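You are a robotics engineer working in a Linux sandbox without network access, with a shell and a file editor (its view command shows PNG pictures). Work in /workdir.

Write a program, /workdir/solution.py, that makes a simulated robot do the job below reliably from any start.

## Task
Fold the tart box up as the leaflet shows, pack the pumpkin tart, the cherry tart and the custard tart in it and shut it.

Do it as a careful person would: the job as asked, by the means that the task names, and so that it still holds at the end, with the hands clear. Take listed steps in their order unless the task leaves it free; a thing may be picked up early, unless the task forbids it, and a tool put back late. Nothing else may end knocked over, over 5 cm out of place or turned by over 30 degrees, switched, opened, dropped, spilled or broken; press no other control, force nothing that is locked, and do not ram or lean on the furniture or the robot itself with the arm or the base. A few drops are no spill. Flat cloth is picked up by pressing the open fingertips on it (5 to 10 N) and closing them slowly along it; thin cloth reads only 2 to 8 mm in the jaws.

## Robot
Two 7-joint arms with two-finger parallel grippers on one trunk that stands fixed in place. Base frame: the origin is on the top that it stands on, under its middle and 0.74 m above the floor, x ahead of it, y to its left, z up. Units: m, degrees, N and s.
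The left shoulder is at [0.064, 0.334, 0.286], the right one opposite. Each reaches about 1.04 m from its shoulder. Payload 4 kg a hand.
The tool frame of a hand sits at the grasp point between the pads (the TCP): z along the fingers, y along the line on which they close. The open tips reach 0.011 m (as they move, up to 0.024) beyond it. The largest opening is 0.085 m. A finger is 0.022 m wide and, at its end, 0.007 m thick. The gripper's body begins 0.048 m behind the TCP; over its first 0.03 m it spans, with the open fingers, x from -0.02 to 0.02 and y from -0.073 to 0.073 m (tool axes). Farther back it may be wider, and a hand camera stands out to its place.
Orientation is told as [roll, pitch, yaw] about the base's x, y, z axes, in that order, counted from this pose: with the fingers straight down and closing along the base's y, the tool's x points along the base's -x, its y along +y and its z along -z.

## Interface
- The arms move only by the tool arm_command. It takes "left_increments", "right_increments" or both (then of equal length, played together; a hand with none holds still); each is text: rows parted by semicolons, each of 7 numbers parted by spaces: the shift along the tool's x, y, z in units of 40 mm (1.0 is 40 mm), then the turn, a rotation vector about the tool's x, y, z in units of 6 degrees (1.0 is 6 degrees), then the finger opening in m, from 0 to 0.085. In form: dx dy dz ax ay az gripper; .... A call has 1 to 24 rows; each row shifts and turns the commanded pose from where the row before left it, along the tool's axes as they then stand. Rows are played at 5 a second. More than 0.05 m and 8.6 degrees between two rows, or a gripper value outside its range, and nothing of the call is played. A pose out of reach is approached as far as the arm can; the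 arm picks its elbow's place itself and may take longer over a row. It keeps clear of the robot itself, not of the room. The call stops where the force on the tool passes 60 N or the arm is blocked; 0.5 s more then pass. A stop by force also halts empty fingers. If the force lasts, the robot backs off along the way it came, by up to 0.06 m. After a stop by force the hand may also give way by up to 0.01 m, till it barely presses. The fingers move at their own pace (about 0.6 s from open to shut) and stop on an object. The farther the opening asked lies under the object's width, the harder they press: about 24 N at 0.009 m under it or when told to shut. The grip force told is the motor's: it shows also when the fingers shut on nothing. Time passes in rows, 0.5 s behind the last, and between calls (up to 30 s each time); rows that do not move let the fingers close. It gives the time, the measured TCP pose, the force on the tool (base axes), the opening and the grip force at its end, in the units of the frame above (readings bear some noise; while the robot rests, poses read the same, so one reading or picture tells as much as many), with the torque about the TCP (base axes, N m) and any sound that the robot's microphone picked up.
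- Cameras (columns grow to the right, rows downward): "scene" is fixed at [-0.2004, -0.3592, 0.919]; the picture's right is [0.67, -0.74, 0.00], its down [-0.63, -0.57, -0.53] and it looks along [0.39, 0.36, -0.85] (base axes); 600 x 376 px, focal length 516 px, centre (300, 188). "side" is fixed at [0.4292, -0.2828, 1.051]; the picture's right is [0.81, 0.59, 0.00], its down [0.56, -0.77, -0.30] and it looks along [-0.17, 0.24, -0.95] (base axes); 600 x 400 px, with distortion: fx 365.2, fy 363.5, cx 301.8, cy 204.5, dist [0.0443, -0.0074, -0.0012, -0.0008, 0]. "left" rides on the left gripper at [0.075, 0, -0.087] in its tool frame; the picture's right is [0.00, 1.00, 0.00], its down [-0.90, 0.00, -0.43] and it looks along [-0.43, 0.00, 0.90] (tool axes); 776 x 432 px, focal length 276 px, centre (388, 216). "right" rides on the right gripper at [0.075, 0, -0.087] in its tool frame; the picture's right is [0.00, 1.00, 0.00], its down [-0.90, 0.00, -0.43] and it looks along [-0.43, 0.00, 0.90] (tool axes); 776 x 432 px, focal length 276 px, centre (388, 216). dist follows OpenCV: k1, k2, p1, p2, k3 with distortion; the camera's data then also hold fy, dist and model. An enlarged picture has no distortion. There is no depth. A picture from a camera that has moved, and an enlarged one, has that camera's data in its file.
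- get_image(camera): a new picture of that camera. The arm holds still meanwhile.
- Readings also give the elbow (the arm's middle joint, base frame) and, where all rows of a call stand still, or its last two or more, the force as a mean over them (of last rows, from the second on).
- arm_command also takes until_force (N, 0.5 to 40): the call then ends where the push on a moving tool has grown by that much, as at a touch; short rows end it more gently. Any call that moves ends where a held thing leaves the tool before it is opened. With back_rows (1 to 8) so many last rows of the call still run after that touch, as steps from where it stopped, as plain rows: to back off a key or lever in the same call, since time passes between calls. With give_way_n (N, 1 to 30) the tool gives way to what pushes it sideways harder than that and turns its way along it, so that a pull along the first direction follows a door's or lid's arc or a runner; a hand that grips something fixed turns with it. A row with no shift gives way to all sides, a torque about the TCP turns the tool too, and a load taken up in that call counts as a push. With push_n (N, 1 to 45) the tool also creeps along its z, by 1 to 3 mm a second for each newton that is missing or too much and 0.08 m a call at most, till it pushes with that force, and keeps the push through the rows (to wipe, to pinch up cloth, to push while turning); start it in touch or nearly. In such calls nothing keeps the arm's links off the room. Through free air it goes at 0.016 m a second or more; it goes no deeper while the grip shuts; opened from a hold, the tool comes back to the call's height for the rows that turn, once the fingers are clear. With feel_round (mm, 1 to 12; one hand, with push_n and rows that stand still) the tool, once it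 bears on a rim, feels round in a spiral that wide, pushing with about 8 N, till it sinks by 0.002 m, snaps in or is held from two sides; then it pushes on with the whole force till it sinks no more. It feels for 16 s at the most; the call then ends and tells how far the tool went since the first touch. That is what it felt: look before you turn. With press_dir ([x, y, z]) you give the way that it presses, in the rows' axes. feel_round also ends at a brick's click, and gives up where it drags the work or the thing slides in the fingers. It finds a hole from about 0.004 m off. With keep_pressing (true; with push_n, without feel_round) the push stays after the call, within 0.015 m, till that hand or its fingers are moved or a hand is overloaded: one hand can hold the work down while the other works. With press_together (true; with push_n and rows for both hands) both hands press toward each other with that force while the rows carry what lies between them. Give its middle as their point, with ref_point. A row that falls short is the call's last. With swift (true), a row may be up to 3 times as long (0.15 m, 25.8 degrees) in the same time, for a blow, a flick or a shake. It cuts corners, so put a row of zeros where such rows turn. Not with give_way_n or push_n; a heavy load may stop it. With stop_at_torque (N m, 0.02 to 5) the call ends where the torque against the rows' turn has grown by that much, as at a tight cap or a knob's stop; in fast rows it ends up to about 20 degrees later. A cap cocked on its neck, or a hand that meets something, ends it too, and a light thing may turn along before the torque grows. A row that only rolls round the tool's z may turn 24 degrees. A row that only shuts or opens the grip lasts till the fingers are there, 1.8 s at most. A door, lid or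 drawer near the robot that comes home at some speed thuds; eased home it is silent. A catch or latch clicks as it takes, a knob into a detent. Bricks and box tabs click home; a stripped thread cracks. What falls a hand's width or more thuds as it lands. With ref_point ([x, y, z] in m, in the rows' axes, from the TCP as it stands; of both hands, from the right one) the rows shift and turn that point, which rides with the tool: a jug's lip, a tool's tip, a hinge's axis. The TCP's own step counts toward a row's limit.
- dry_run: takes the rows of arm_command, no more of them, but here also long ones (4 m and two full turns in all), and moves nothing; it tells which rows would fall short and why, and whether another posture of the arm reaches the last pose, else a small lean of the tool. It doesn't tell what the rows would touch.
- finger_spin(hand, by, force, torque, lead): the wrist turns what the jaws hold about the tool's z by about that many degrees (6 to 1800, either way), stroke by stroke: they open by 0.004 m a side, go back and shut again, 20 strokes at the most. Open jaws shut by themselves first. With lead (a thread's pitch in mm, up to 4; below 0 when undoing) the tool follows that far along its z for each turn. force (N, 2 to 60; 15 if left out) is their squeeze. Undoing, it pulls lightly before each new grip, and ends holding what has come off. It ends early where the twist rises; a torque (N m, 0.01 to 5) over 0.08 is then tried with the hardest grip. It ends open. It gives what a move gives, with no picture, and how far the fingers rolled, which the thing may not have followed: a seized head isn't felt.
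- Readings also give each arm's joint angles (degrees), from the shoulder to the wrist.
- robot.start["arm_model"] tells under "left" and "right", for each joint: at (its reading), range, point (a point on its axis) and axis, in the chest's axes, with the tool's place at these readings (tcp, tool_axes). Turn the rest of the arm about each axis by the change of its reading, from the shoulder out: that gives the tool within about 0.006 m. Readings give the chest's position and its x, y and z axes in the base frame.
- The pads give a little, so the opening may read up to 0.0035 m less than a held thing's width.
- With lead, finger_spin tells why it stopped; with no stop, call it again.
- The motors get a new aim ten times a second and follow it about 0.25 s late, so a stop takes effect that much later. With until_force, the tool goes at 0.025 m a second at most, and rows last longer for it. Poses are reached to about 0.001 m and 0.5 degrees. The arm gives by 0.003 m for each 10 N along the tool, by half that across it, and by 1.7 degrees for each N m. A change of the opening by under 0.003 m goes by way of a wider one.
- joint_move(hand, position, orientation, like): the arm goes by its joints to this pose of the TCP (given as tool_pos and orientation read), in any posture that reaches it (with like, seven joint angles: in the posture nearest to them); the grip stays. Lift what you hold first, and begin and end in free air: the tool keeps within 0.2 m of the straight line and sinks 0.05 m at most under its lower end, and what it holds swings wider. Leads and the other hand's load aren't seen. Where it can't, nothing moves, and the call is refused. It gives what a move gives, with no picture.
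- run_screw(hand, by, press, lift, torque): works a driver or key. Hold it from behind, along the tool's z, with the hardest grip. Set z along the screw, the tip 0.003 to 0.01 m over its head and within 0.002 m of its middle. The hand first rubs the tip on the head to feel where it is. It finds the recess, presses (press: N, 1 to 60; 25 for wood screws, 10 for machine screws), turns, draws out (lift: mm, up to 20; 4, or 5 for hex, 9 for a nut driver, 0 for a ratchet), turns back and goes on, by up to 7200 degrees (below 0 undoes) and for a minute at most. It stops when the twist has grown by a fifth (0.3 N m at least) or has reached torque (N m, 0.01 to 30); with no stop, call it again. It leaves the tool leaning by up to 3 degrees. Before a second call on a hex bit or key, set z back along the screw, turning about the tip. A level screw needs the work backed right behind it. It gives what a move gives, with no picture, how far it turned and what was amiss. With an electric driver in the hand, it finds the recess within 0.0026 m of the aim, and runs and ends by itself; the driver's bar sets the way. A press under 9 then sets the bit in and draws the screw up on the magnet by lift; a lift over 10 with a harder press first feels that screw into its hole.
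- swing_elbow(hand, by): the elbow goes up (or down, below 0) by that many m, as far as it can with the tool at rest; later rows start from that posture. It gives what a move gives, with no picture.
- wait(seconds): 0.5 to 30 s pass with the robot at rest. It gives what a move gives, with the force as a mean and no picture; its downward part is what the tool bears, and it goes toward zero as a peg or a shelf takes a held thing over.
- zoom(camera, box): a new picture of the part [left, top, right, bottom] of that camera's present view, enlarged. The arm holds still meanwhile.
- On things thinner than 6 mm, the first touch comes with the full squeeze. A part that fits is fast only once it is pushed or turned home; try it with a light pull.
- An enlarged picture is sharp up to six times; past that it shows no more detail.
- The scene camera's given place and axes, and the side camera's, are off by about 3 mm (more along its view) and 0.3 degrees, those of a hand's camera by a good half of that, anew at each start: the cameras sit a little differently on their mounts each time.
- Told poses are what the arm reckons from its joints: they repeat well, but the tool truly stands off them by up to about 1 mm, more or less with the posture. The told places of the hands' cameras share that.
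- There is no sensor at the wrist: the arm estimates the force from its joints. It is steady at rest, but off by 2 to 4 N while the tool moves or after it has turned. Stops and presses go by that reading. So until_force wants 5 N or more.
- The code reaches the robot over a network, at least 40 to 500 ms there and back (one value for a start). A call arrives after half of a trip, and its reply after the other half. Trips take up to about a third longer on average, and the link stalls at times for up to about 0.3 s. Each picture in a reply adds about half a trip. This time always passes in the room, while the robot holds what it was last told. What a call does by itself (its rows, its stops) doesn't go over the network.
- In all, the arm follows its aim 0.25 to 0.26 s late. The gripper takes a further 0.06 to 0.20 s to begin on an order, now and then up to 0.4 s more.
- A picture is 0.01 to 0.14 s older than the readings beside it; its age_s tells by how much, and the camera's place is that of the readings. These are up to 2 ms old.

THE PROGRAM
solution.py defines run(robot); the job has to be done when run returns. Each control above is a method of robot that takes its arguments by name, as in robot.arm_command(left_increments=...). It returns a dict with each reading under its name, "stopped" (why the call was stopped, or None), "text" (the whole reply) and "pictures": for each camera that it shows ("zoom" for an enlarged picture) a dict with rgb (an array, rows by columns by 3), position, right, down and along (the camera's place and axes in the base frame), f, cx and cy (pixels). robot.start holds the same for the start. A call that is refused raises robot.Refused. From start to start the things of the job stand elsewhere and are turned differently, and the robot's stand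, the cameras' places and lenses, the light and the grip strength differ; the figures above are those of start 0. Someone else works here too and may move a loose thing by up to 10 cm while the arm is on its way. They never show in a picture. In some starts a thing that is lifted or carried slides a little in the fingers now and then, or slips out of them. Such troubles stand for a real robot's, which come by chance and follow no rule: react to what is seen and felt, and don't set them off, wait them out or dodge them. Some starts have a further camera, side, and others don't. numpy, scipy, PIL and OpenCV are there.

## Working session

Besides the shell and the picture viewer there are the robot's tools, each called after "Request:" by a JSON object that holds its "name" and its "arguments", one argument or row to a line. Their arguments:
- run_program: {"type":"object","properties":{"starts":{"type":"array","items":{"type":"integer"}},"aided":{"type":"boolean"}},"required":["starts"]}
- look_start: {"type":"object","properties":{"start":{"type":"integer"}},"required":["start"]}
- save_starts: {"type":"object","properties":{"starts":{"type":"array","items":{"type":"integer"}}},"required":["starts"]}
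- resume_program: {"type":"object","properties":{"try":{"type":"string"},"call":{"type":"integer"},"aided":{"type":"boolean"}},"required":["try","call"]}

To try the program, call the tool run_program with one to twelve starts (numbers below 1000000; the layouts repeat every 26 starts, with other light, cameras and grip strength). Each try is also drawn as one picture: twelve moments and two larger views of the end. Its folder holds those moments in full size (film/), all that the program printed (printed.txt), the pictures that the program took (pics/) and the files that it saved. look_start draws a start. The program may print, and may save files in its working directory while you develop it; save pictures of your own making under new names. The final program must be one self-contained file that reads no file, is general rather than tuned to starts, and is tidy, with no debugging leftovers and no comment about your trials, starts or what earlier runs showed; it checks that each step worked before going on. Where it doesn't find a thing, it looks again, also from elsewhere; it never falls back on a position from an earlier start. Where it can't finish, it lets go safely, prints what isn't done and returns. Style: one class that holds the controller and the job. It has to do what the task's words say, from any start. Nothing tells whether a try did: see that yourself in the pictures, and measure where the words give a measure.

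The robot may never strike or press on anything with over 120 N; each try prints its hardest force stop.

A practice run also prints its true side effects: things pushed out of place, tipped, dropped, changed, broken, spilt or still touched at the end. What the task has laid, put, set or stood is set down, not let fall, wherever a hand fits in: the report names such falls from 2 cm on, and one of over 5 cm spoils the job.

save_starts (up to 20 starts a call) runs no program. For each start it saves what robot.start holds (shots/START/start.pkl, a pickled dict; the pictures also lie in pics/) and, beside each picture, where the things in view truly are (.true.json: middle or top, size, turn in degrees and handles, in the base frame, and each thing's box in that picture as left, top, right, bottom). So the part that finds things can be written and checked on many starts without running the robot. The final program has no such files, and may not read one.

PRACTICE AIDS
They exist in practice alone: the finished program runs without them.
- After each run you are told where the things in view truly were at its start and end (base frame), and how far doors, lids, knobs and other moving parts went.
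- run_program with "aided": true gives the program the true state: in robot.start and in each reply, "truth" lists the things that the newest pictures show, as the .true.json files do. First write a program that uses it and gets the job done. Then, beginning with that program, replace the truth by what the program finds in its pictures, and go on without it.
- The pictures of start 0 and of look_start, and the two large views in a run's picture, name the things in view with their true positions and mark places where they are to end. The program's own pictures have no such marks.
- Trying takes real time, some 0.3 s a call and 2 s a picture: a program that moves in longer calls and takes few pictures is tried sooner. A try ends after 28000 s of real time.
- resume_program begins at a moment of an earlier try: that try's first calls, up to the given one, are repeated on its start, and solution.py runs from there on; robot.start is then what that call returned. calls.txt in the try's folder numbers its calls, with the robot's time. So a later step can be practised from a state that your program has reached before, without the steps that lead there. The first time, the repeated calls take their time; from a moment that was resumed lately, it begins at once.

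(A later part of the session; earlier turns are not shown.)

View /workdir/pics/m.png

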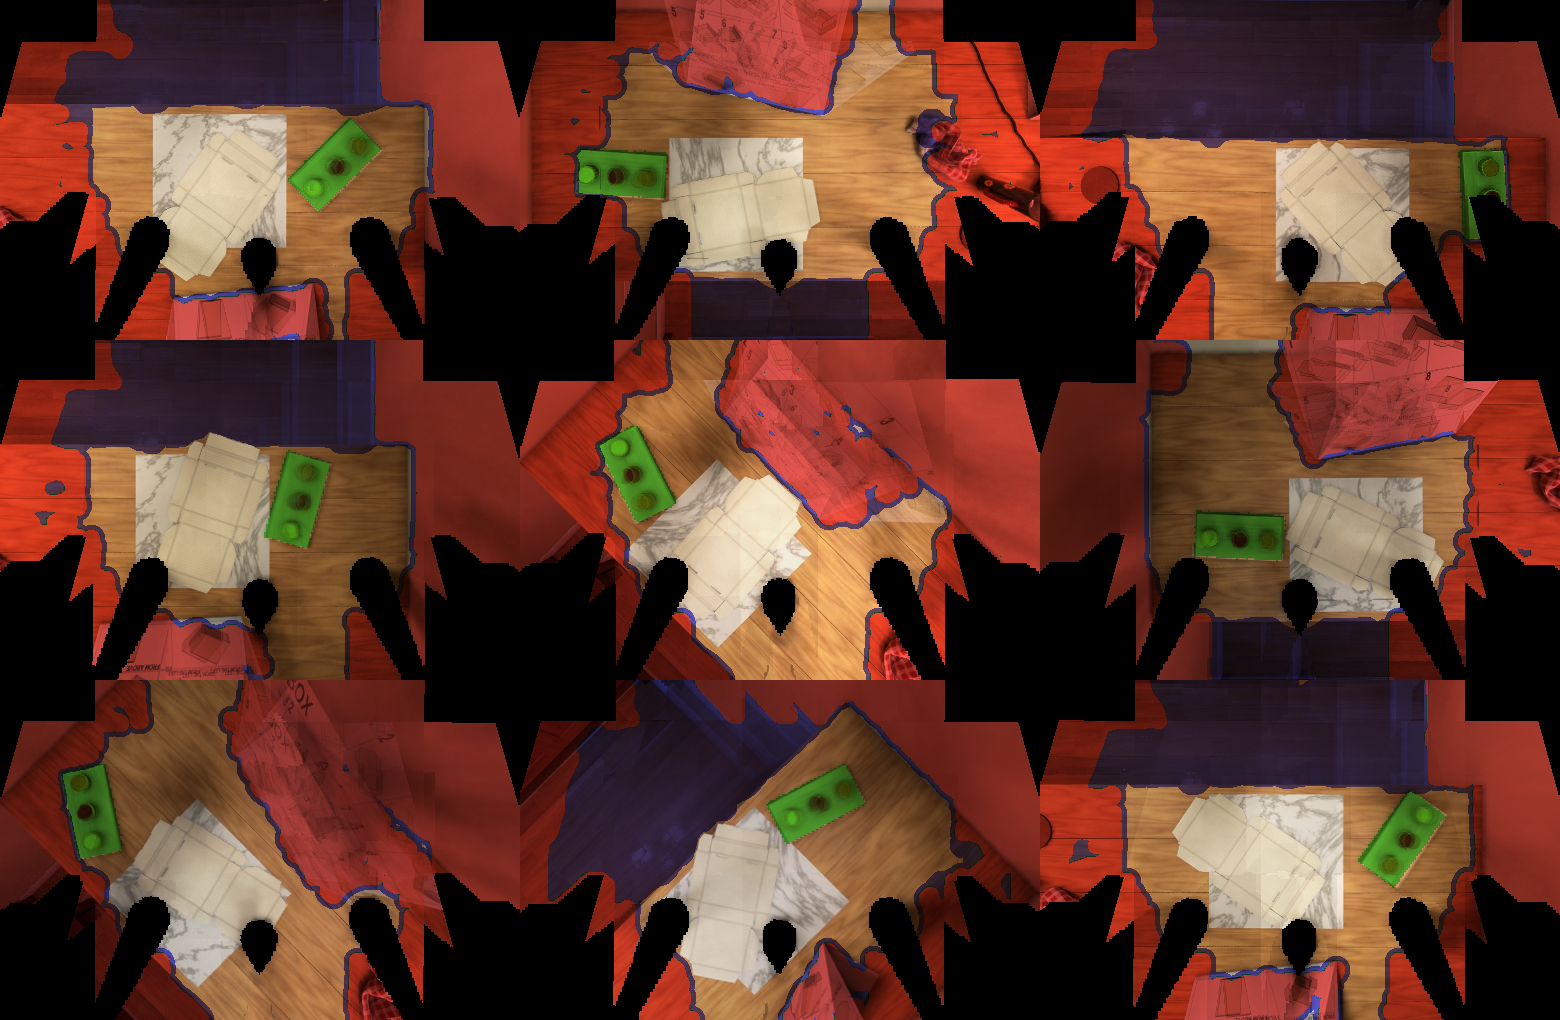

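```bash
cd /workdir; ls; ls src tools data; wc -l src/*.py; cat src/a_head.py
```

```text
__pycache__
data
dev
last
pics
runs
shots
solution.py
src
start0
tools
data:
map0.pkl
map1.pkl
map19.pkl
map22.pkl
map25.pkl
map4.pkl
map5.pkl
map7.pkl
map8.pkl

src:
a_head.py
b_ctl.py
c_plan.py
d_see.py
e_look.py
f_job.py
z_run.py

tools:
_built.py
base.py
geom.py
grip.py
last.sh
layouts.py
mos.py
rect.py
summ.py
sweep.py
t_flat.py
t_map.py
t_mean.py
t_plan.py
t_tart.py
t_tart2.py
  315 src/a_head.py
  131 src/b_ctl.py
  248 src/c_plan.py
  338 src/d_see.py
  114 src/e_look.py
  397 src/f_job.py
    2 src/z_run.py
 1545 total
"""Folds the tart box, packs the pumpkin, cherry and custard tarts in it and shuts it.

Lengths are in mm and angles in degrees; metres appear only in the robot's own calls.
The box frame lies under the middle of the box's floor: X points to a side wall, Y to
the lid, Z up. A box pose is (x, y, yaw) in the robot's base frame.
"""
import functools
import itertools
import re
from collections import namedtuple

import cv2
import numpy as np
from scipy import ndimage, sparse, spatial
from scipy.sparse import csgraph
from scipy.spatial.transform import Rotation

HANDS = ('left', 'right')
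OTHER = {'left': 'right', 'right': 'left'}
UP = np.array([0.0, 0.0, 1.0])

# ---------------------------------------------------------------- the robot
FINGERS_DOWN = np.diag([-1.0, 1.0, -1.0])
UPPER_ARM, FOREARM, WRIST = 421.0, 314.0, 309.0
TABLE_HEIGHT = 740.0
MAST = ((0, 0, 0), (0, 0, 60), 44), ((35, 0, 80), (-60, 0, 150), 40), ((-25, 0, 120), (-110, 0, 800), 32)

# ---------------------------------------------------------------- the things
CARD = 3.0
TART_RADIUS, TART_TOP = 26.5, 17.0
BOARD_HEIGHT, BOARD_OUTLINE = 10.0, [(-130, -65), (130, -65), (130, 65), (-130, 65)]
BOARD_POINTS = np.array(list(itertools.product(range(-125, 126, 10), range(-60, 61, 10), [BOARD_HEIGHT])))
# Each tart's filling: the range of its hue in Lab, and the least depth of its colour.
FILLINGS = {'pumpkin': (44, 64, 0.55), 'cherry': (15, 44, 0.4), 'custard': (74, 110, 0.42)}
TARTS = tuple(FILLINGS)
TART_GRIP = 48.0
# Where each tart goes in the box frame, and the way that the hand faces there.
TART_SLOTS = {'pumpkin': (42, 21, 0), 'cherry': (-42, 21, 0), 'custard': (0, -26, -90)}
SIDE_NAMES = {1: 'right', -1: 'left'}


def mirrored(name, parent, corners):
    """A panel on the +X side and its twin on the -X side."""
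    return {(name, s): (parent if isinstance(parent, str) else (parent[0], s), [(s * x, y) for x, y in corners])
            for s in (1, -1)}


# Each panel: its parent and its outline in the flat blank, beginning with its crease.
PANELS = {
    'floor': (None, [(-84, -76.5), (84, -76.5), (84, 76.5), (-84, 76.5)]),
    **mirrored('side', 'floor', [(84, 73.4), (84, -73.4), (125.2, -73.4), (125.2, 73.4)]),
    **mirrored('front ear', ('side',), [(123.3, -73.4), (87.2, -73.4), (87.2, -126.5), (113.3, -126.5),
                                        (123.3, -106.5)]),
    **mirrored('back ear', ('side',), [(123.3, 73.4), (87.2, 73.4), (87.2, 121.5), (113.3, 121.5), (123.3, 101.5)]),
    'front': ('floor', [(-85.5, -76.5), (85.5, -76.5), (85.5, -117.8), (-85.5, -117.8)]),
    'rim': ('front', [(-81.5, -117.8), (81.5, -117.8), (81.5, -124.5), (-81.5, -124.5)]),
    'inner': ('rim', [(-81.5, -124.5), (81.5, -124.5), (78.5, -164), (-78.5, -164)]),
    'back': ('floor', [(-84, 76.5), (84, 76.5), (84, 117.4), (-84, 117.4)]),
    'lid': ('back', [(-79.6, 117.4), (79.6, 117.4), (79.6, 260.3), (-79.6, 260.3)]),
    **mirrored('wing', 'lid', [(79.6, 255), (79.6, 124), (88, 125.7), (100, 138), (112.3, 159), (112.3, 241.5)]),
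    'flap': ('lid', [(-74.8, 260.3), (74.8, 260.3), (62.7, 293.4), (-62.7, 293.4)]),
}
CREASES = [name for name in PANELS if name != 'floor']
SLOTS = [[(s * 28, -72), (s * 65, -72), (s * 65, -67.5), (s * 28, -67.5)] for s in (1, -1)]
TABS = (28, 65)

# The map of the table top: its corner in the base frame, its cell and its shape.
MAP_CORNER, MAP_CELL, MAP_SHAPE = np.array([-240.0, -780.0]), 3.0, (340, 520)
MAP_POINTS = np.dstack([*(MAP_CORNER[:, None, None] + MAP_CELL * np.indices(MAP_SHAPE)), np.zeros(MAP_SHAPE)])

# A hand's place: the TCP, the tool's axes as columns, and the finger opening.
Place = namedtuple('Place', 'point axes grip')
# A picture: colours, where the robot hides nothing, and the camera's data.
View = namedtuple('View', 'hand colour clear origin axes focal centre')
# Edge samples as one view shows them: their index, base-frame point, pixel, outward image normal,
# pixels per mm, and the width in pixels of the card's dark cut face beyond them.
Edges = namedtuple('Edges', 'index point pixel across scale band')
# One way to do a step: the working hand's key places in the box frame (the first is its hover), the choices
# of key places for the other hand, what the step's method needs to know, and the most slack that each hand has this way.
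Way = namedtuple('Way', 'keys helps detail hands', defaults=(dict.fromkeys(HANDS, 25.0),))
# A step of the job: the folds that it leaves, its ways, the force that holds the card down, and its method.
Step = namedtuple('Step', 'name folds ways force method')


class Trouble(Exception):
    """A step did not come off."""


def unit(v):
    v = np.asarray(v, float)
    return v / np.maximum(np.linalg.norm(v, axis=-1, keepdims=True), 1e-9)


def wrap(angle):
    return (np.asarray(angle) + 180.0) % 360.0 - 180.0


def heading(angle):
    """The level unit vector at this angle."""
    a = np.radians(angle)
    return np.stack([np.cos(a), np.sin(a), np.zeros_like(a)], -1)


def bearing(v):
    return np.degrees(np.arctan2(v[..., 1], v[..., 0]))


def turn(axis, angle):
    return Rotation.from_rotvec(np.multiply.outer(np.radians(angle), axis)).as_matrix()


def dot(a, b):
    return np.einsum('...i,...i', a, b)


def yawed(angle):
    ahead = heading(angle)
    return np.stack([ahead, heading(np.add(angle, 90)), np.broadcast_to(UP, ahead.shape)], -1)


def placed(points, pose):
    """Box-frame points in the base frame; with many poses, one set for each."""
    pose = np.asarray(pose, float)
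    shift = pose * (1, 1, 0)
    return np.asarray(points, float) @ yawed(pose[..., 2]).swapaxes(-1, -2) + (
        shift[..., None, :] if pose.ndim > 1 else shift)


def in_base(place, pose):
    """A hand's box-frame place in the base frame; with many poses, one for each."""
    spin = yawed(pose[..., 2])
    return Place(spin @ place.point + pose * (1, 1, 0), spin @ place.axes, place.grip)


def stacked(places):
    return Place(np.array([one.point for one in places]), np.array([one.axes for one in places]),
                 max(one.grip for one in places))


def in_box(points, pose):
    """Base-frame points in the box frame."""
    return (np.asarray(points, float) - pose * np.array([1, 1, 0])) @ yawed(pose[2])


def along_outline(corners, step):
    """Points along a convex outline, and the outward normal at each."""
    corners = np.array([(x, y, 0.0) for x, y in corners])
    points, normals = [], []
    for a, b in zip(corners, np.roll(corners, -1, 0)):
        count = max(1, int(round(np.linalg.norm(b - a) / step)))
        normal = unit(np.cross(b - a, UP))
        normal *= np.sign(normal @ (a - corners.mean(0)))
        points += [a + (b - a) * (i + 0.5) / count for i in range(count)]
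        normals += [normal] * count
    return np.array(points), np.array(normals)


@functools.lru_cache(None)
def half_planes(corners):
    middles, normals = along_outline(corners, 1e6)
    return normals[:, :2].T, (middles * normals).sum(1)


def outside_by(corners, points):
    """How far points lie outside a convex outline (below 0: inside)."""
    normals, offsets = half_planes(tuple(corners))
    return (points[..., :2] @ normals - offsets).max(-1)


def segment_gap(a, b, c, d):
    """The least distance between the segments ab and cd."""
    u, v, w = b - a, d - c, a - c
    uu, uv, vv, uw, vw = dot(u, u), dot(u, v), dot(v, v), dot(u, w), dot(v, w)
    s = np.clip((uv * vw - vv * uw) / np.maximum(uu * vv - uv * uv, 1e-6), 0, 1)
    t = np.clip((uv * s + vw) / np.maximum(vv, 1e-6), 0, 1)
    s = np.clip((uv * t - uw) / np.maximum(uu, 1e-6), 0, 1)
    return np.linalg.norm(w + s[..., None] * u - t[..., None] * v, axis=-1)


def tip_length(grip):
    """How far the fingertips reach beyond the TCP at this opening."""
    return np.sqrt(57.05 ** 2 - (grip / 2 - 5) ** 2) - 32


def tips_at(x, y, z, facing, lean=(0, 0), grip=0.0):
    """Fingertips at a point, the camera toward `facing`, the wrist shifted by the slope `lean`."""
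    down = unit([-lean[0], -lean[1], -1])
    ahead = heading(facing)
    ahead = unit(ahead - down * (ahead @ down))
    axes = np.column_stack([ahead, np.cross(down, ahead), down])
    return Place(np.array([x, y, z], float) - down * tip_length(grip), axes, grip)


def fingertips(place):
    return place.point + place.axes[:, 2] * tip_length(place.grip)


def raised(place, by):
    return place._replace(point=place.point + UP * by)


def panel_frames(folds):
    """For each panel the turn and shift that take it from the flat blank to its place."""
    frames = {'floor': (np.eye(3), np.zeros(3))}
    for name in CREASES:
        pivot, axis = CREASE_LINES[name]
        spin, shift = frames[PANELS[name][0]]
        fold = turn(axis, folds[name])
        frames[name] = (spin @ fold, shift + spin @ (pivot - fold @ pivot))
    return frames


def crease_line(name):
    middles, normals = along_outline(PANELS[name][1], 1e6)
    return middles[0] + UP * CARD / 2, np.cross(-normals[0], UP)


CREASE_LINES = {name: crease_line(name) for name in CREASES}


def edge_samples():
    """Points on the panels' edges: panel, point, outward normal, and the crease there (-1: a cut edge)."""
    names, rows = list(PANELS), []
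    for index, (name, (parent, corners)) in enumerate(PANELS.items()):
        for point, normal in zip(*along_outline(corners, 5.0)):
            beyond = [other for other in names if outside_by(PANELS[other][1], point + 0.7 * normal) < 0]
            if name == 'inner' and normal[1] < -0.9 and TABS[0] - 3 < abs(point[0]) < TABS[1] + 3:
                continue
            if not beyond:
                rows.append((index, point, normal, -1))
            elif beyond[0] == parent or PANELS[beyond[0]][0] == name:
                rows.append((index, point, normal, CREASES.index(name if beyond[0] == parent else beyond[0])))
    for corners in SLOTS:
        rows += [(0, point, -normal, -1) for point, normal in zip(*along_outline(corners, 5.0))]
    return [np.array(column) for column in zip(*rows)]


EDGE_PANEL, EDGE_POINT, EDGE_NORMAL, EDGE_CREASE = edge_samples()


def lineage(name):
    return [] if name == 'floor' else [name] + lineage(PANELS[name][0])


# CARRIES[panel, crease]: the panel moves when this crease folds.
CARRIES = np.array([[crease in lineage(name) for crease in CREASES] for name in PANELS])


def card_points(folds, step=20.0, filled=False):
    """Points on the card in the box frame: along the panels' edges, or all over them."""
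    frames, points = panel_frames(folds), []
    for name, (_, corners) in PANELS.items():
        flat = np.vstack([along_outline(corners, step)[0], [(x, y, 0) for x, y in corners]])
        if filled:
            low, high = flat.min(0), flat.max(0)
            grid = np.array(list(itertools.product(np.arange(low[0], high[0], step), np.arange(low[1], high[1], step),
                                                   [0.0])))
            flat = np.vstack([flat, grid[outside_by(corners, grid) < -5]])
        points.append((flat + UP * CARD / 2) @ frames[name][0].T + frames[name][1])
    return np.vstack(points)


def lid_point(back, lid, along, inward=0.0):
    """(Y, Z) of a point `along` the lid from its crease and `inward` of its face."""
    a, b = np.radians([back, back + lid])
    return (76.5 + 40.9 * np.cos(a) + along * np.cos(b) - inward * np.sin(b),
            1.5 + 40.9 * np.sin(a) + along * np.sin(b) + inward * np.cos(b))


def hand_blocks(grip):
    """The gripper as blocks (low corner, high corner) in its tool frame; the last ones are its cameras."""
    half, tip = grip / 2, tip_length(grip)
    finger = [((-11.5, half, tip - 38), (11.5, half + 8, tip)),
              ((-13, half, tip - 50), (13, half + 14, tip - 8)),
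              ((-19, half * 0.75, tip - 56), (19, half + 22, tip - 38)),
              ((-20, 0, -90), (20, 58 + half / 3, -53)),
              ((-19, half * 0.55, -60), (19, 36 + half * 0.9, tip - 52))]
    twin = [((x0, -y1, z0), (x1, -y0, z1)) for (x0, y0, z0), (x1, y1, z1) in finger]
    return np.array(finger + twin + [((-58, -44, -170), (38, 44, -84)), ((30, -18, -120), (100, 18, -84)),
                                     ((28, -49, -164), (80, 49, -120))], float)


def hand_balls(place):
    """The gripper and the wrist as balls: their middles for each of the places, and their radii."""
    half, tip = place.grip / 2, tip_length(place.grip)
    pairs = [(0, half + 2, tip - 12, 13), (0, half + 4, tip - 34, 19), (0, half * 0.6 + 20, -42, 24),
             (0, half / 3 + 40, -66, 26), (54, 26, -150, 29)]
    balls = np.array([(x, s * y, z, radius) for x, y, z, radius in pairs for s in (1, -1)] + [
        (-36, 0, -100, 25), (50, 0, -101, 22), (79, 0, -101, 23), (0, 0, -100, 43),
        *[(0, 0, z, 46) for z in np.linspace(-150, -WRIST, 4)]])
    return place.point[..., None, :] + balls[:, :3] @ place.axes.swapaxes(-1, -2), balls[:, 3]


def hands_apart(one, two):
    """The gap between two hands."""
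    (a, a_radius), (b, b_radius) = hand_balls(one), hand_balls(two)
    gaps = np.linalg.norm(a[..., :, None, :] - b[..., None, :, :], axis=-1) - a_radius[:, None] - b_radius
    return gaps.min((-1, -2))


def signed_distance(free, cell):
    """For each cell the distance to the nearest cell that is not free; below 0 within those."""
    return (np.where(free, ndimage.distance_transform_edt(free) - 0.5,
                     0.5 - ndimage.distance_transform_edt(~free)) * cell).astype(np.float32)


def near_points(points, radius):
    """The cells of the map within a radius of any of the points."""
    mask = np.zeros(MAP_SHAPE, np.uint8)
    for point in points:
        row, column = np.round((point[:2] - MAP_CORNER) / MAP_CELL).astype(int).tolist()
        cv2.circle(mask, (column, row), round(radius / MAP_CELL), 1, -1)
    return mask > 0
```

```bash
cd /workdir; cat src/b_ctl.py src/c_plan.py
```

```text
class TartBoxPacker:
    """The controller and the job."""

    def __init__(self, robot):
        self.robot = robot
        self.state = dict(robot.start)
        chest = np.array(self.state['chest position'])
        self.shoulder = {hand: (chest + np.array(robot.start['arm_model'][hand]['point'][0]) * (1, 1, 0)) * 1000
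                         for hand in HANDS}
        self.aim = {hand: self.measured(hand) for hand in HANDS}
        self.heard, self.loaded = '', False
        self.mount_error = np.zeros(12)
        self.mount_information = np.diag(np.tile([2.0, 2.0, 4.0, 0.2, 0.2, 0.2], 2) ** -2.0)
        self.card_tint = {hand: np.array([0.01, 0.22]) for hand in HANDS}
        self.pose = self.board = self.free = self.table = self.room = None
        self.folds = dict.fromkeys(CREASES, 0.0)
        self.tarts, self.stations = {}, {}

    # ================================================================ moving

    def call(self, name, **arguments):
        reply = getattr(self.robot, name)(**arguments)
        self.state.update(reply)
        self.heard += ' '.join(re.findall(r'heard:.*', reply['text']))
        return reply

    def reading(self, hand, name):
        return np.array(self.state[f'{hand}_{name}'], float)

    def measured(self, hand):
        axes = Rotation.from_euler('xyz', self.reading(hand, 'orientation'), degrees=True).as_matrix() @ FINGERS_DOWN
        return Place(self.reading(hand, 'tool_pos') * 1000, axes,
                     float(np.clip(self.reading(hand, 'grip_width') * 1000, 0, 85)))

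    def resync(self, *hands):
        """Takes the measured pose for the commanded one, as it is in free air and after a stop."""
        for hand in hands:
            self.aim[hand] = self.measured(hand)._replace(grip=self.aim[hand].grip)

    def cut_into_rows(self, paths, step):
        """The places after each row, for paths of equal length that are played together."""
        rows, last = {hand: [] for hand in paths}, dict(self.aim)
        for goals in zip(*paths.values()):
            goals = dict(zip(paths, goals))
            shift = {hand: goals[hand].point - last[hand].point for hand in paths}
            spin = {hand: Rotation.from_matrix(last[hand].axes.T @ goals[hand].axes).as_rotvec() for hand in paths}
            count = 1 + int(max(max(np.linalg.norm(shift[hand]) / step, np.degrees(np.linalg.norm(spin[hand])) / 8.5)
                                for hand in paths))
            for hand, share in itertools.product(paths, np.arange(1, count + 1) / count):
                rows[hand].append(Place(last[hand].point + share * shift[hand],
                                        last[hand].axes @ Rotation.from_rotvec(share * spin[hand]).as_matrix(),
                                        goals[hand].grip))
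            last = goals
        return rows

    def increments(self, hand, places):
        text = []
        for before, after in zip([self.aim[hand]] + places, places):
            numbers = [*(after.point - before.point) @ before.axes / 40,
                       *Rotation.from_matrix(before.axes.T @ after.axes).as_rotvec(degrees=True) / 6, after.grip / 1000]
            text.append(' '.join(f'{number:.5f}' for number in numbers))
        return ';'.join(text)

    def move(self, paths, step=40.0, **options):
        """Plays a base-frame path for each given hand; tells whether a touch ended it."""
        rows, restarts = self.cut_into_rows(paths, step), 0
        while any(rows.values()):
            reply = self.call('arm_command', **options,
                              **{f'{hand}_increments': self.increments(hand, rows[hand][:24]) for hand in rows})
            stop, short = reply['stopped'] or '', 'out of reach' in reply['text']
            last_row = re.search(r'stopped in row (\d+)', reply['text'])
            played = int(last_row.group(1)) if last_row else 24
            self.aim.update({hand: rows[hand][:played][-1] for hand in rows})
            if stop or short or 'push_n' in options:
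                self.resync(*rows)
            if 'as much as was asked' in stop:
                return True
            if 'left the tool' in stop and not self.loaded and restarts < 6:
                rows = self.cut_into_rows({hand: rows[hand][played - 1:] for hand in rows}, step)
                restarts += 1
            elif stop or short:
                raise Trouble(stop or 'a place was out of reach')
            else:
                rows = {hand: rows[hand][24:] for hand in rows}
        return False

    def play(self, hand, places, step=40.0, **options):
        """Plays one hand's path, given in the box frame."""
        return self.move({hand: [in_base(place, self.pose) for place in places]}, step, **options)

    def pause(self, seconds):
        self.call('wait', seconds=seconds)

    def set_grip(self, hand, grip):
        """Opens or shuts the fingers in place, and gives their opening."""
        self.move({hand: [self.aim[hand]._replace(grip=grip)] * 3})
        return self.measured(hand).grip

    def feel_down(self, hand, depth, force):
        """Lowers a hand till it touches; gives the height of its fingertips, or None without a touch."""
        if self.move({hand: [raised(self.aim[hand], -depth)]}, until_force=force):
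            return fingertips(self.measured(hand))[2]
        return None

    def hold_down(self, hand, place, force):
        """Presses the shut fingers on the card at a box-frame place, and leaves them pressing."""
        self.play(hand, [raised(place, 8)], 20)
        height = self.feel_down(hand, 18, 9)
        if height is None or abs(height - CARD) > 4:
            raise Trouble('the holding finger did not land on the card')
        self.move({hand: [self.aim[hand]] * 3}, push_n=force, keep_pressing=True)

    def lift_hands(self, *hands, height=75.0):
        """Lifts the fingertips straight up into free air."""
        rises = {hand: height - fingertips(self.aim[hand])[2] for hand in hands}
        paths = {hand: [raised(self.aim[hand], max(rise, 20))] for hand, rise in rises.items() if rise > 1}
        if paths:
            self.move(paths, 30)
        self.resync(*hands)

    def jump(self, hand, place):
        """Goes to a base-frame place by the joints, into the posture with the elbow up."""
        side = 1 if hand == 'left' else -1
        swing = bearing(place.point - self.shoulder[hand])
        like = [-side * swing, 0, 0, 95, 0, 80, -side * wrap(bearing(place.axes[:, 0]) - swing)]
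        reply = self.call('joint_move', hand=hand, position=(place.point / 1000).tolist(), like=list(map(float, like)),
                          orientation=Rotation.from_matrix(place.axes @ FINGERS_DOWN).as_euler('xyz', True).tolist())
        self.resync(hand)
        if reply['stopped']:
            raise Trouble(reply['stopped'])

    # ================================================================ room to move
    # Each slack is in mm or scaled to count alike: 0 is the limit, and 25 is ample.

    def arm_line(self, hand, place):
        """The shoulder, the elbow and the wrist, with the elbow up."""
        shoulder, wrist = self.shoulder[hand], place.point - WRIST * place.axes[..., 2]
        length = np.linalg.norm(wrist - shoulder, axis=-1, keepdims=True)
        along = np.minimum((UPPER_ARM ** 2 + length ** 2 - FOREARM ** 2) / (2 * length), UPPER_ARM)
        out = (wrist - shoulder) / length
        return shoulder, shoulder + out * along + unit(UP - out * out[..., 2:]) * np.sqrt(
            UPPER_ARM ** 2 - along ** 2), wrist

    def joint_slack(self, hand, place):
        """The slack of the arm's joints, and the twist of its last one."""
        shoulder, elbow, wrist = self.arm_line(hand, place)
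        down, forearm, side = place.axes[..., 2], unit(wrist - elbow), unit(np.cross(UP, wrist - shoulder))
        length = np.linalg.norm(wrist - shoulder, axis=-1)
        bend = np.degrees(np.arctan2(dot(np.cross(forearm, down), side), dot(forearm, down)))
        swerve = np.degrees(np.abs(np.arcsin(dot(down, side))))
        twist = np.degrees(np.arctan2(dot(forearm, place.axes[..., 1]), dot(forearm, place.axes[..., 0])))
        return np.min([length - 254, 718 - length, 3 * (bend - 4), 2 * (110 - bend), 3 * (2.5 * bend - swerve),
                       1.5 * (168 - np.abs(twist))], 0), twist

    def room_at(self, points):
        cells = ((points - (*MAP_CORNER, 0)) / (2 * MAP_CELL) + 0.5).astype(int)
        return self.room.take(np.ravel_multi_index(np.moveaxis(cells, -1, 0), self.room.shape, mode='clip'))

    def table_at(self, points):
        cells = ((points[..., :2] - MAP_CORNER) / MAP_CELL + 0.5).astype(int)
        return self.table.take(np.ravel_multi_index(np.moveaxis(cells, -1, 0), MAP_SHAPE, mode='clip'))

    def hand_slack(self, hand, place):
        """The slack of the joints and of the hand in the room."""
        middles, radii = hand_balls(place)
        return np.minimum(self.joint_slack(hand, place)[0], (self.room_at(middles) - radii).min(-1) - 2)

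    def arms_apart(self, hand, place, other):
        """The gap between the two arms, but for that between the hands."""
        links = []
        for side, where in ((hand, place), (OTHER[hand], other)):
            joints = [*self.arm_line(side, where), where.point - 100 * where.axes[..., 2]]
            links.append(list(zip(joints, joints[1:])))
        gaps = [segment_gap(*a, *b) for a, b in itertools.product(*links)]
        return functools.reduce(np.minimum, gaps[:-1]) - 105

    def robot_apart(self, hand, place, other):
        return np.minimum(self.arms_apart(hand, place, other), hands_apart(place, other))

    def off_card(self, place):
        """The slack between a hand and the box as it lies."""
        middles, radii = hand_balls(place)
        card = spatial.KDTree(card_points(self.folds, filled=True))
        return (card.query(in_box(middles, self.pose))[0] - radii).min(-1) - 8

    def card_slack(self, folds, poses):
        """The slack of the card in the room, and of its footing on the table."""
        feet = [(x, y, 0) for x in (-60, 60) for y in (-55, 55 if folds['back'] > 20 else 110)]
        return np.minimum(1.5 * (self.room_at(placed(card_points(folds, 30), poses)).min(-1) - 5),
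                          self.table_at(placed(feet, poses)).min(-1))

    # ================================================================ travelling

    def crossing(self, hand, start, goal, height, swing):
        """A path up to a height, across it (straight, or swinging round the shoulder) and down."""
        shoulder = self.shoulder[hand]
        ends = np.array([(*place.point[:2], max(place.point[2], height)) for place in (start, goal)])
        arm = bearing(self.arm_line(hand, stacked([start, goal]))[2] - shoulder)
        twist = wrap(bearing(stacked([start, goal]).axes[..., 0]) - arm)
        spin = wrap(arm[1] - arm[0]) + twist[1] - twist[0]
        tilt = Rotation.from_matrix(start.axes.T @ yawed(-spin) @ goal.axes).as_rotvec()
        count = max(np.linalg.norm(ends[1] - ends[0]) / 32, np.hypot(spin, np.degrees(np.linalg.norm(tilt))) / 8.3)
        share = np.linspace(0, 1, int(count) + 2)
        across = ends[0] + np.outer(share, ends[1] - ends[0])
        if swing:
            radius, angle = np.linalg.norm((ends - shoulder)[:, :2], axis=1), bearing(ends - shoulder)
            across[:, :2] = (shoulder + np.interp(share, (0, 1), radius)[:, None] * heading(
                angle[0] + share * wrap(angle[1] - angle[0])))[:, :2]
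        up, down = (np.linspace(place.point, end, int(np.ceil((end - place.point)[2] / 32)), endpoint=False)
                    for place, end in zip((start, goal), ends))
        share = np.r_[np.zeros(len(up)), share, np.ones(len(down))]
        axes = yawed(share * spin) @ start.axes @ Rotation.from_rotvec(np.outer(share, tilt)).as_matrix()
        return Place(np.vstack([up, across, down[::-1]]), axes, max(start.grip, goal.grip))

    def leg(self, hand, start, goal, other=None):
        """The best clear path of one hand past the room, the card and the other hand; None if there is none."""
        best = (np.inf, None)
        for height, swing in itertools.product((0, 130, 190, 260, 370), (False, True)):
            path = self.crossing(hand, start, goal, height, swing)
            slack = np.minimum(self.hand_slack(hand, path), self.off_card(path))
            if other is not None:
                slack = np.minimum(slack, self.robot_apart(hand, path, other))
            # A tight start or goal excuses the rows next to it.
            rows = np.arange(len(slack))
            least = (slack + np.maximum(np.maximum(4 - slack[0] - 1.5 * rows, 4 - slack[-1] - 1.5 * rows[::-1]),
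                                        0)).min()
            cost = len(rows) + 40 * np.exp(-least / 6) if least > 0 else np.inf
            if cost < best[0]:
                best = (cost, [Place(point, axes, goal.grip) for point, axes in zip(path.point, path.axes)])
        return best[1]

    def rest_places(self, hand):
        """Places high up and near its own shoulder where a hand is out of the way and sees the table."""
        side = 1 if hand == 'left' else -1
        places = [tips_at(*(self.shoulder[hand] + radius * heading(side * angle))[:2], height, side * (angle + 115))
                  for height in (240, 320)
                  for radius, angle in ((270, -20), (250, 5), (220, -45), (220, 35), (170, -20), (170, 70))]
        return [place for place in places if self.hand_slack(hand, place) > 5]

    def travel(self, goals):
        """Brings both hands to base-frame places: together if they can, else in turn."""
        paths = {hand: self.leg(hand, self.aim[hand], goals[hand]) for hand in HANDS}
        if all(paths.values()):
            rows = max(map(len, paths.values()))
            paths = {hand: path + path[-1:] * (rows - len(path)) for hand, path in paths.items()}
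            gaps = self.robot_apart('left', stacked(paths['left']), stacked(paths['right']))
            if gaps.min() > min(12, gaps[0] - 1, gaps[-1] - 1):
                self.move(paths, 45)
                return self.resync(*HANDS)
        orders = [[(hand, goals[hand]), (OTHER[hand], goals[OTHER[hand]])] for hand in HANDS]
        orders += [[(order[1][0], rest)] + order for order in orders for rest in self.rest_places(order[1][0])[:3]]
        for order in orders:
            places, legs = dict(self.aim), []
            for hand, goal in order:
                legs.append({hand: self.leg(hand, places[hand], goal, places[OTHER[hand]])})
                places[hand] = goal
            if all(None not in leg.values() for leg in legs):
                for leg in legs:
                    self.move(leg, 45)
                return self.resync(*HANDS)
        raise Trouble('the hands found no clear path')

    def travel_alone(self, hand, places):
        """Brings one hand to the first of its base-frame places, and the other out of the way of them all."""
        idle = OTHER[hand]
        rests = [self.aim[idle]] * int(fingertips(self.aim[idle])[2] > 230) + self.rest_places(idle)
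        gaps = [min(self.robot_apart(hand, stacked(places), rest).min(), 40) for rest in rests]
        if not rests or max(gaps) < 0:
            raise Trouble('the idle hand found no place out of the way')
        self.travel({hand: places[0], idle: rests[np.argmax(gaps)]})

    # ================================================================ where the box has to lie

    def keys_slack(self, hand, keys, poses, most):
        """For each box pose, the least slack of a hand at its key places, which it must reach without unwinding."""
        slack, twist = np.minimum(np.full(len(poses), 25.0), most), None
        for key in keys:
            live = np.flatnonzero(slack > 0)
            place = in_base(key, poses[live])
            slack[live] = np.minimum(slack[live], self.hand_slack(hand, place))
            if fingertips(key)[2] < 8:
                slack[live] = np.minimum(slack[live], self.table_at(place.point))
            before, twist = twist, np.zeros(len(poses))
            twist[live] = self.joint_slack(hand, place)[1]
            if before is not None:
                slack[np.abs(twist - before) > 180] = -1
        return slack

    def best_ways(self, step, folds, poses):
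        """For each box pose, the best slack for a step and what gives it: the numbers of hand, way and help."""
        best, choice, known = np.zeros(len(poses)), np.zeros((len(poses), 3), int), {}
        card = np.minimum(self.card_slack(folds, poses), self.card_slack({**folds, **step.folds}, poses))
        for (h, hand), (w, way) in itertools.product(enumerate(HANDS), enumerate(step.ways)):
            own = self.keys_slack(hand, way.keys, poses, np.minimum(card, way.hands[hand]))
            for k, keys in enumerate(way.helps or [None]):
                slack = own.copy()
                if keys:
                    if (hand, id(keys)) not in known:
                        known[hand, id(keys)] = self.keys_slack(OTHER[hand], keys, poses, card)
                    gap = min(hands_apart(stacked(way.keys), key).min() for key in keys)
                    slack = np.minimum(np.minimum(own, known[hand, id(keys)]), 2 * gap + 6)
                    for key in way.keys:
                        live = np.flatnonzero(slack > best)
                        slack[live] = np.minimum(slack[live], self.arms_apart(
                            hand, in_base(key, poses[live]), in_base(keys[-1], poses[live])))
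                choice[slack > best] = h, w, k
                best = np.maximum(best, slack)
        return best, choice

    @staticmethod
    def holds_to_move(folds):
        """Box-frame places by which the box can be moved: pressed on while it is flat, else pinched by a wall."""
        if folds['lid'] > 55:
            return []
        pinches = [tips_at(84 * s, -25, 12, facing, grip=30)
                   for s in (1, -1) if folds['side', s] > 60 for facing in (90, -90)]
        if folds['inner'] > 60:
            pinches += [tips_at(45 * s, -73, 12, facing, grip=30) for s in (1, -1) for facing in (0, 180)]
        return pinches or [tips_at(x, y, CARD, facing) for facing in (45, 135, 225, 315)
                           for x, y in ((0, 0), (55, 0), (-55, 0), (0, -50), (0, 50), (0, 160), (0, 230))]

    def plan_moves(self, steps):
        """Chooses for each step a pose for the box, so that it has room and is moved little.

        Returns the moves that lead to the first of them: the hand, its hold and the box's poses on the way.
        """
        xs, ys = (np.arange(low + (at - low) % 18, high, 18) for at, low, high in zip(self.pose, (0, -420), (540, 420)))
        yaws = self.pose[2] + np.arange(36) * 10.0
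        poses = np.stack(np.meshgrid(xs, ys, yaws, indexing='ij'), -1)
        stages = list(itertools.accumulate([self.folds] + [step.folds for step in steps], lambda a, b: {**a, **b}))
        tightest = min(0, self.card_slack(self.folds, self.pose) - 1)
        usable = np.max([self.card_slack(folds, poses.reshape(-1, 3)) for folds in (stages[0], stages[-1])], 0)
        usable = usable.reshape(poses.shape[:3]) > tightest
        poses, count = poses[usable], usable.sum()
        number = np.pad(np.where(usable, np.cumsum(usable).reshape(usable.shape) - 1, -1), ((1,), (1,), (0,)),
                        constant_values=-1)
        pairs = []
        for offset in list(itertools.product((-1, 0, 1), repeat=3))[:13]:
            twin = np.roll(number, offset, (0, 1, 2))
            pairs.append(np.column_stack([number.ravel(), twin.ravel()])[((number >= 0) & (twin >= 0)).ravel()])
        one, two = np.vstack(pairs).T
        stride = np.linalg.norm(wrap(poses[one] - poses[two]) * (1, 1, 1.5), axis=1) / 400
        value, plans, known = np.zeros(count), [], {}
        for step, folds in reversed(list(zip(steps, stages))):
            slack = self.best_ways(step, folds, poses)[0]
            value += np.where(slack > 0, 8 * np.exp(-slack / 7), 1000 if step is not steps[0] else 1e6)
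            # Layer 0 of the graph is the box at rest, each other layer the box in one hold; the last node is the goal.
            holds = list(itertools.product(HANDS, self.holds_to_move(folds)))
            card, nodes = self.card_slack(folds, poses), np.arange(count)
            edges = [(np.full(count, (len(holds) + 1) * count), nodes, value + 1)]
            for layer, (hand, hold) in enumerate(holds, 1):
                key = hand, hold.point.tobytes(), hold.axes.tobytes()
                if key not in known:
                    known[key] = self.keys_slack(hand, [hold], poses, 25)
                fits = (known[key] > 3) & (card > (tightest if step is steps[0] else 0))
                toll = 1 + 6 * np.exp(-np.minimum(known[key], card).clip(-20) / 7)
                go = fits[one] & fits[two] & ((poses[one, 2] == poses[two, 2]) | (hold.grip > 0))
                for a, b, cost in ((nodes[fits], nodes[fits] + layer * count, 0.7 + 0.3 * toll[fits]),
                                   (one[go] + layer * count, two[go] + layer * count,
                                    stride[go] * (toll[one[go]] + toll[two[go]]) / 2)):
                    edges += [(a, b, cost), (b, a, cost)]
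            a, b, cost = map(np.concatenate, zip(*edges))
            goal = (len(holds) + 1) * count
            value, onward = csgraph.dijkstra(sparse.csr_matrix((cost, (a, b)), (goal + 1,) * 2), indices=goal,
                                             return_predecessors=True)
            value = value[:count] - 1
            plans.insert(0, (holds, onward, goal))
        node, moves = np.argmin(np.linalg.norm(poses - self.pose, axis=1)), []
        total = value[node]
        for step, (holds, onward, goal) in zip(steps, plans):
            route = [node]
            while onward[route[-1]] != goal:
                route.append(onward[route[-1]])
            node = route[-1]
            self.stations[step.name] = poses[node]
            moves.append([(*holds[layer - 1], poses[np.array(list(part)) % count])
                          for layer, part in itertools.groupby(route, lambda n: n // count) if layer])
        return total, moves[0] if total < 1e6 else []
```

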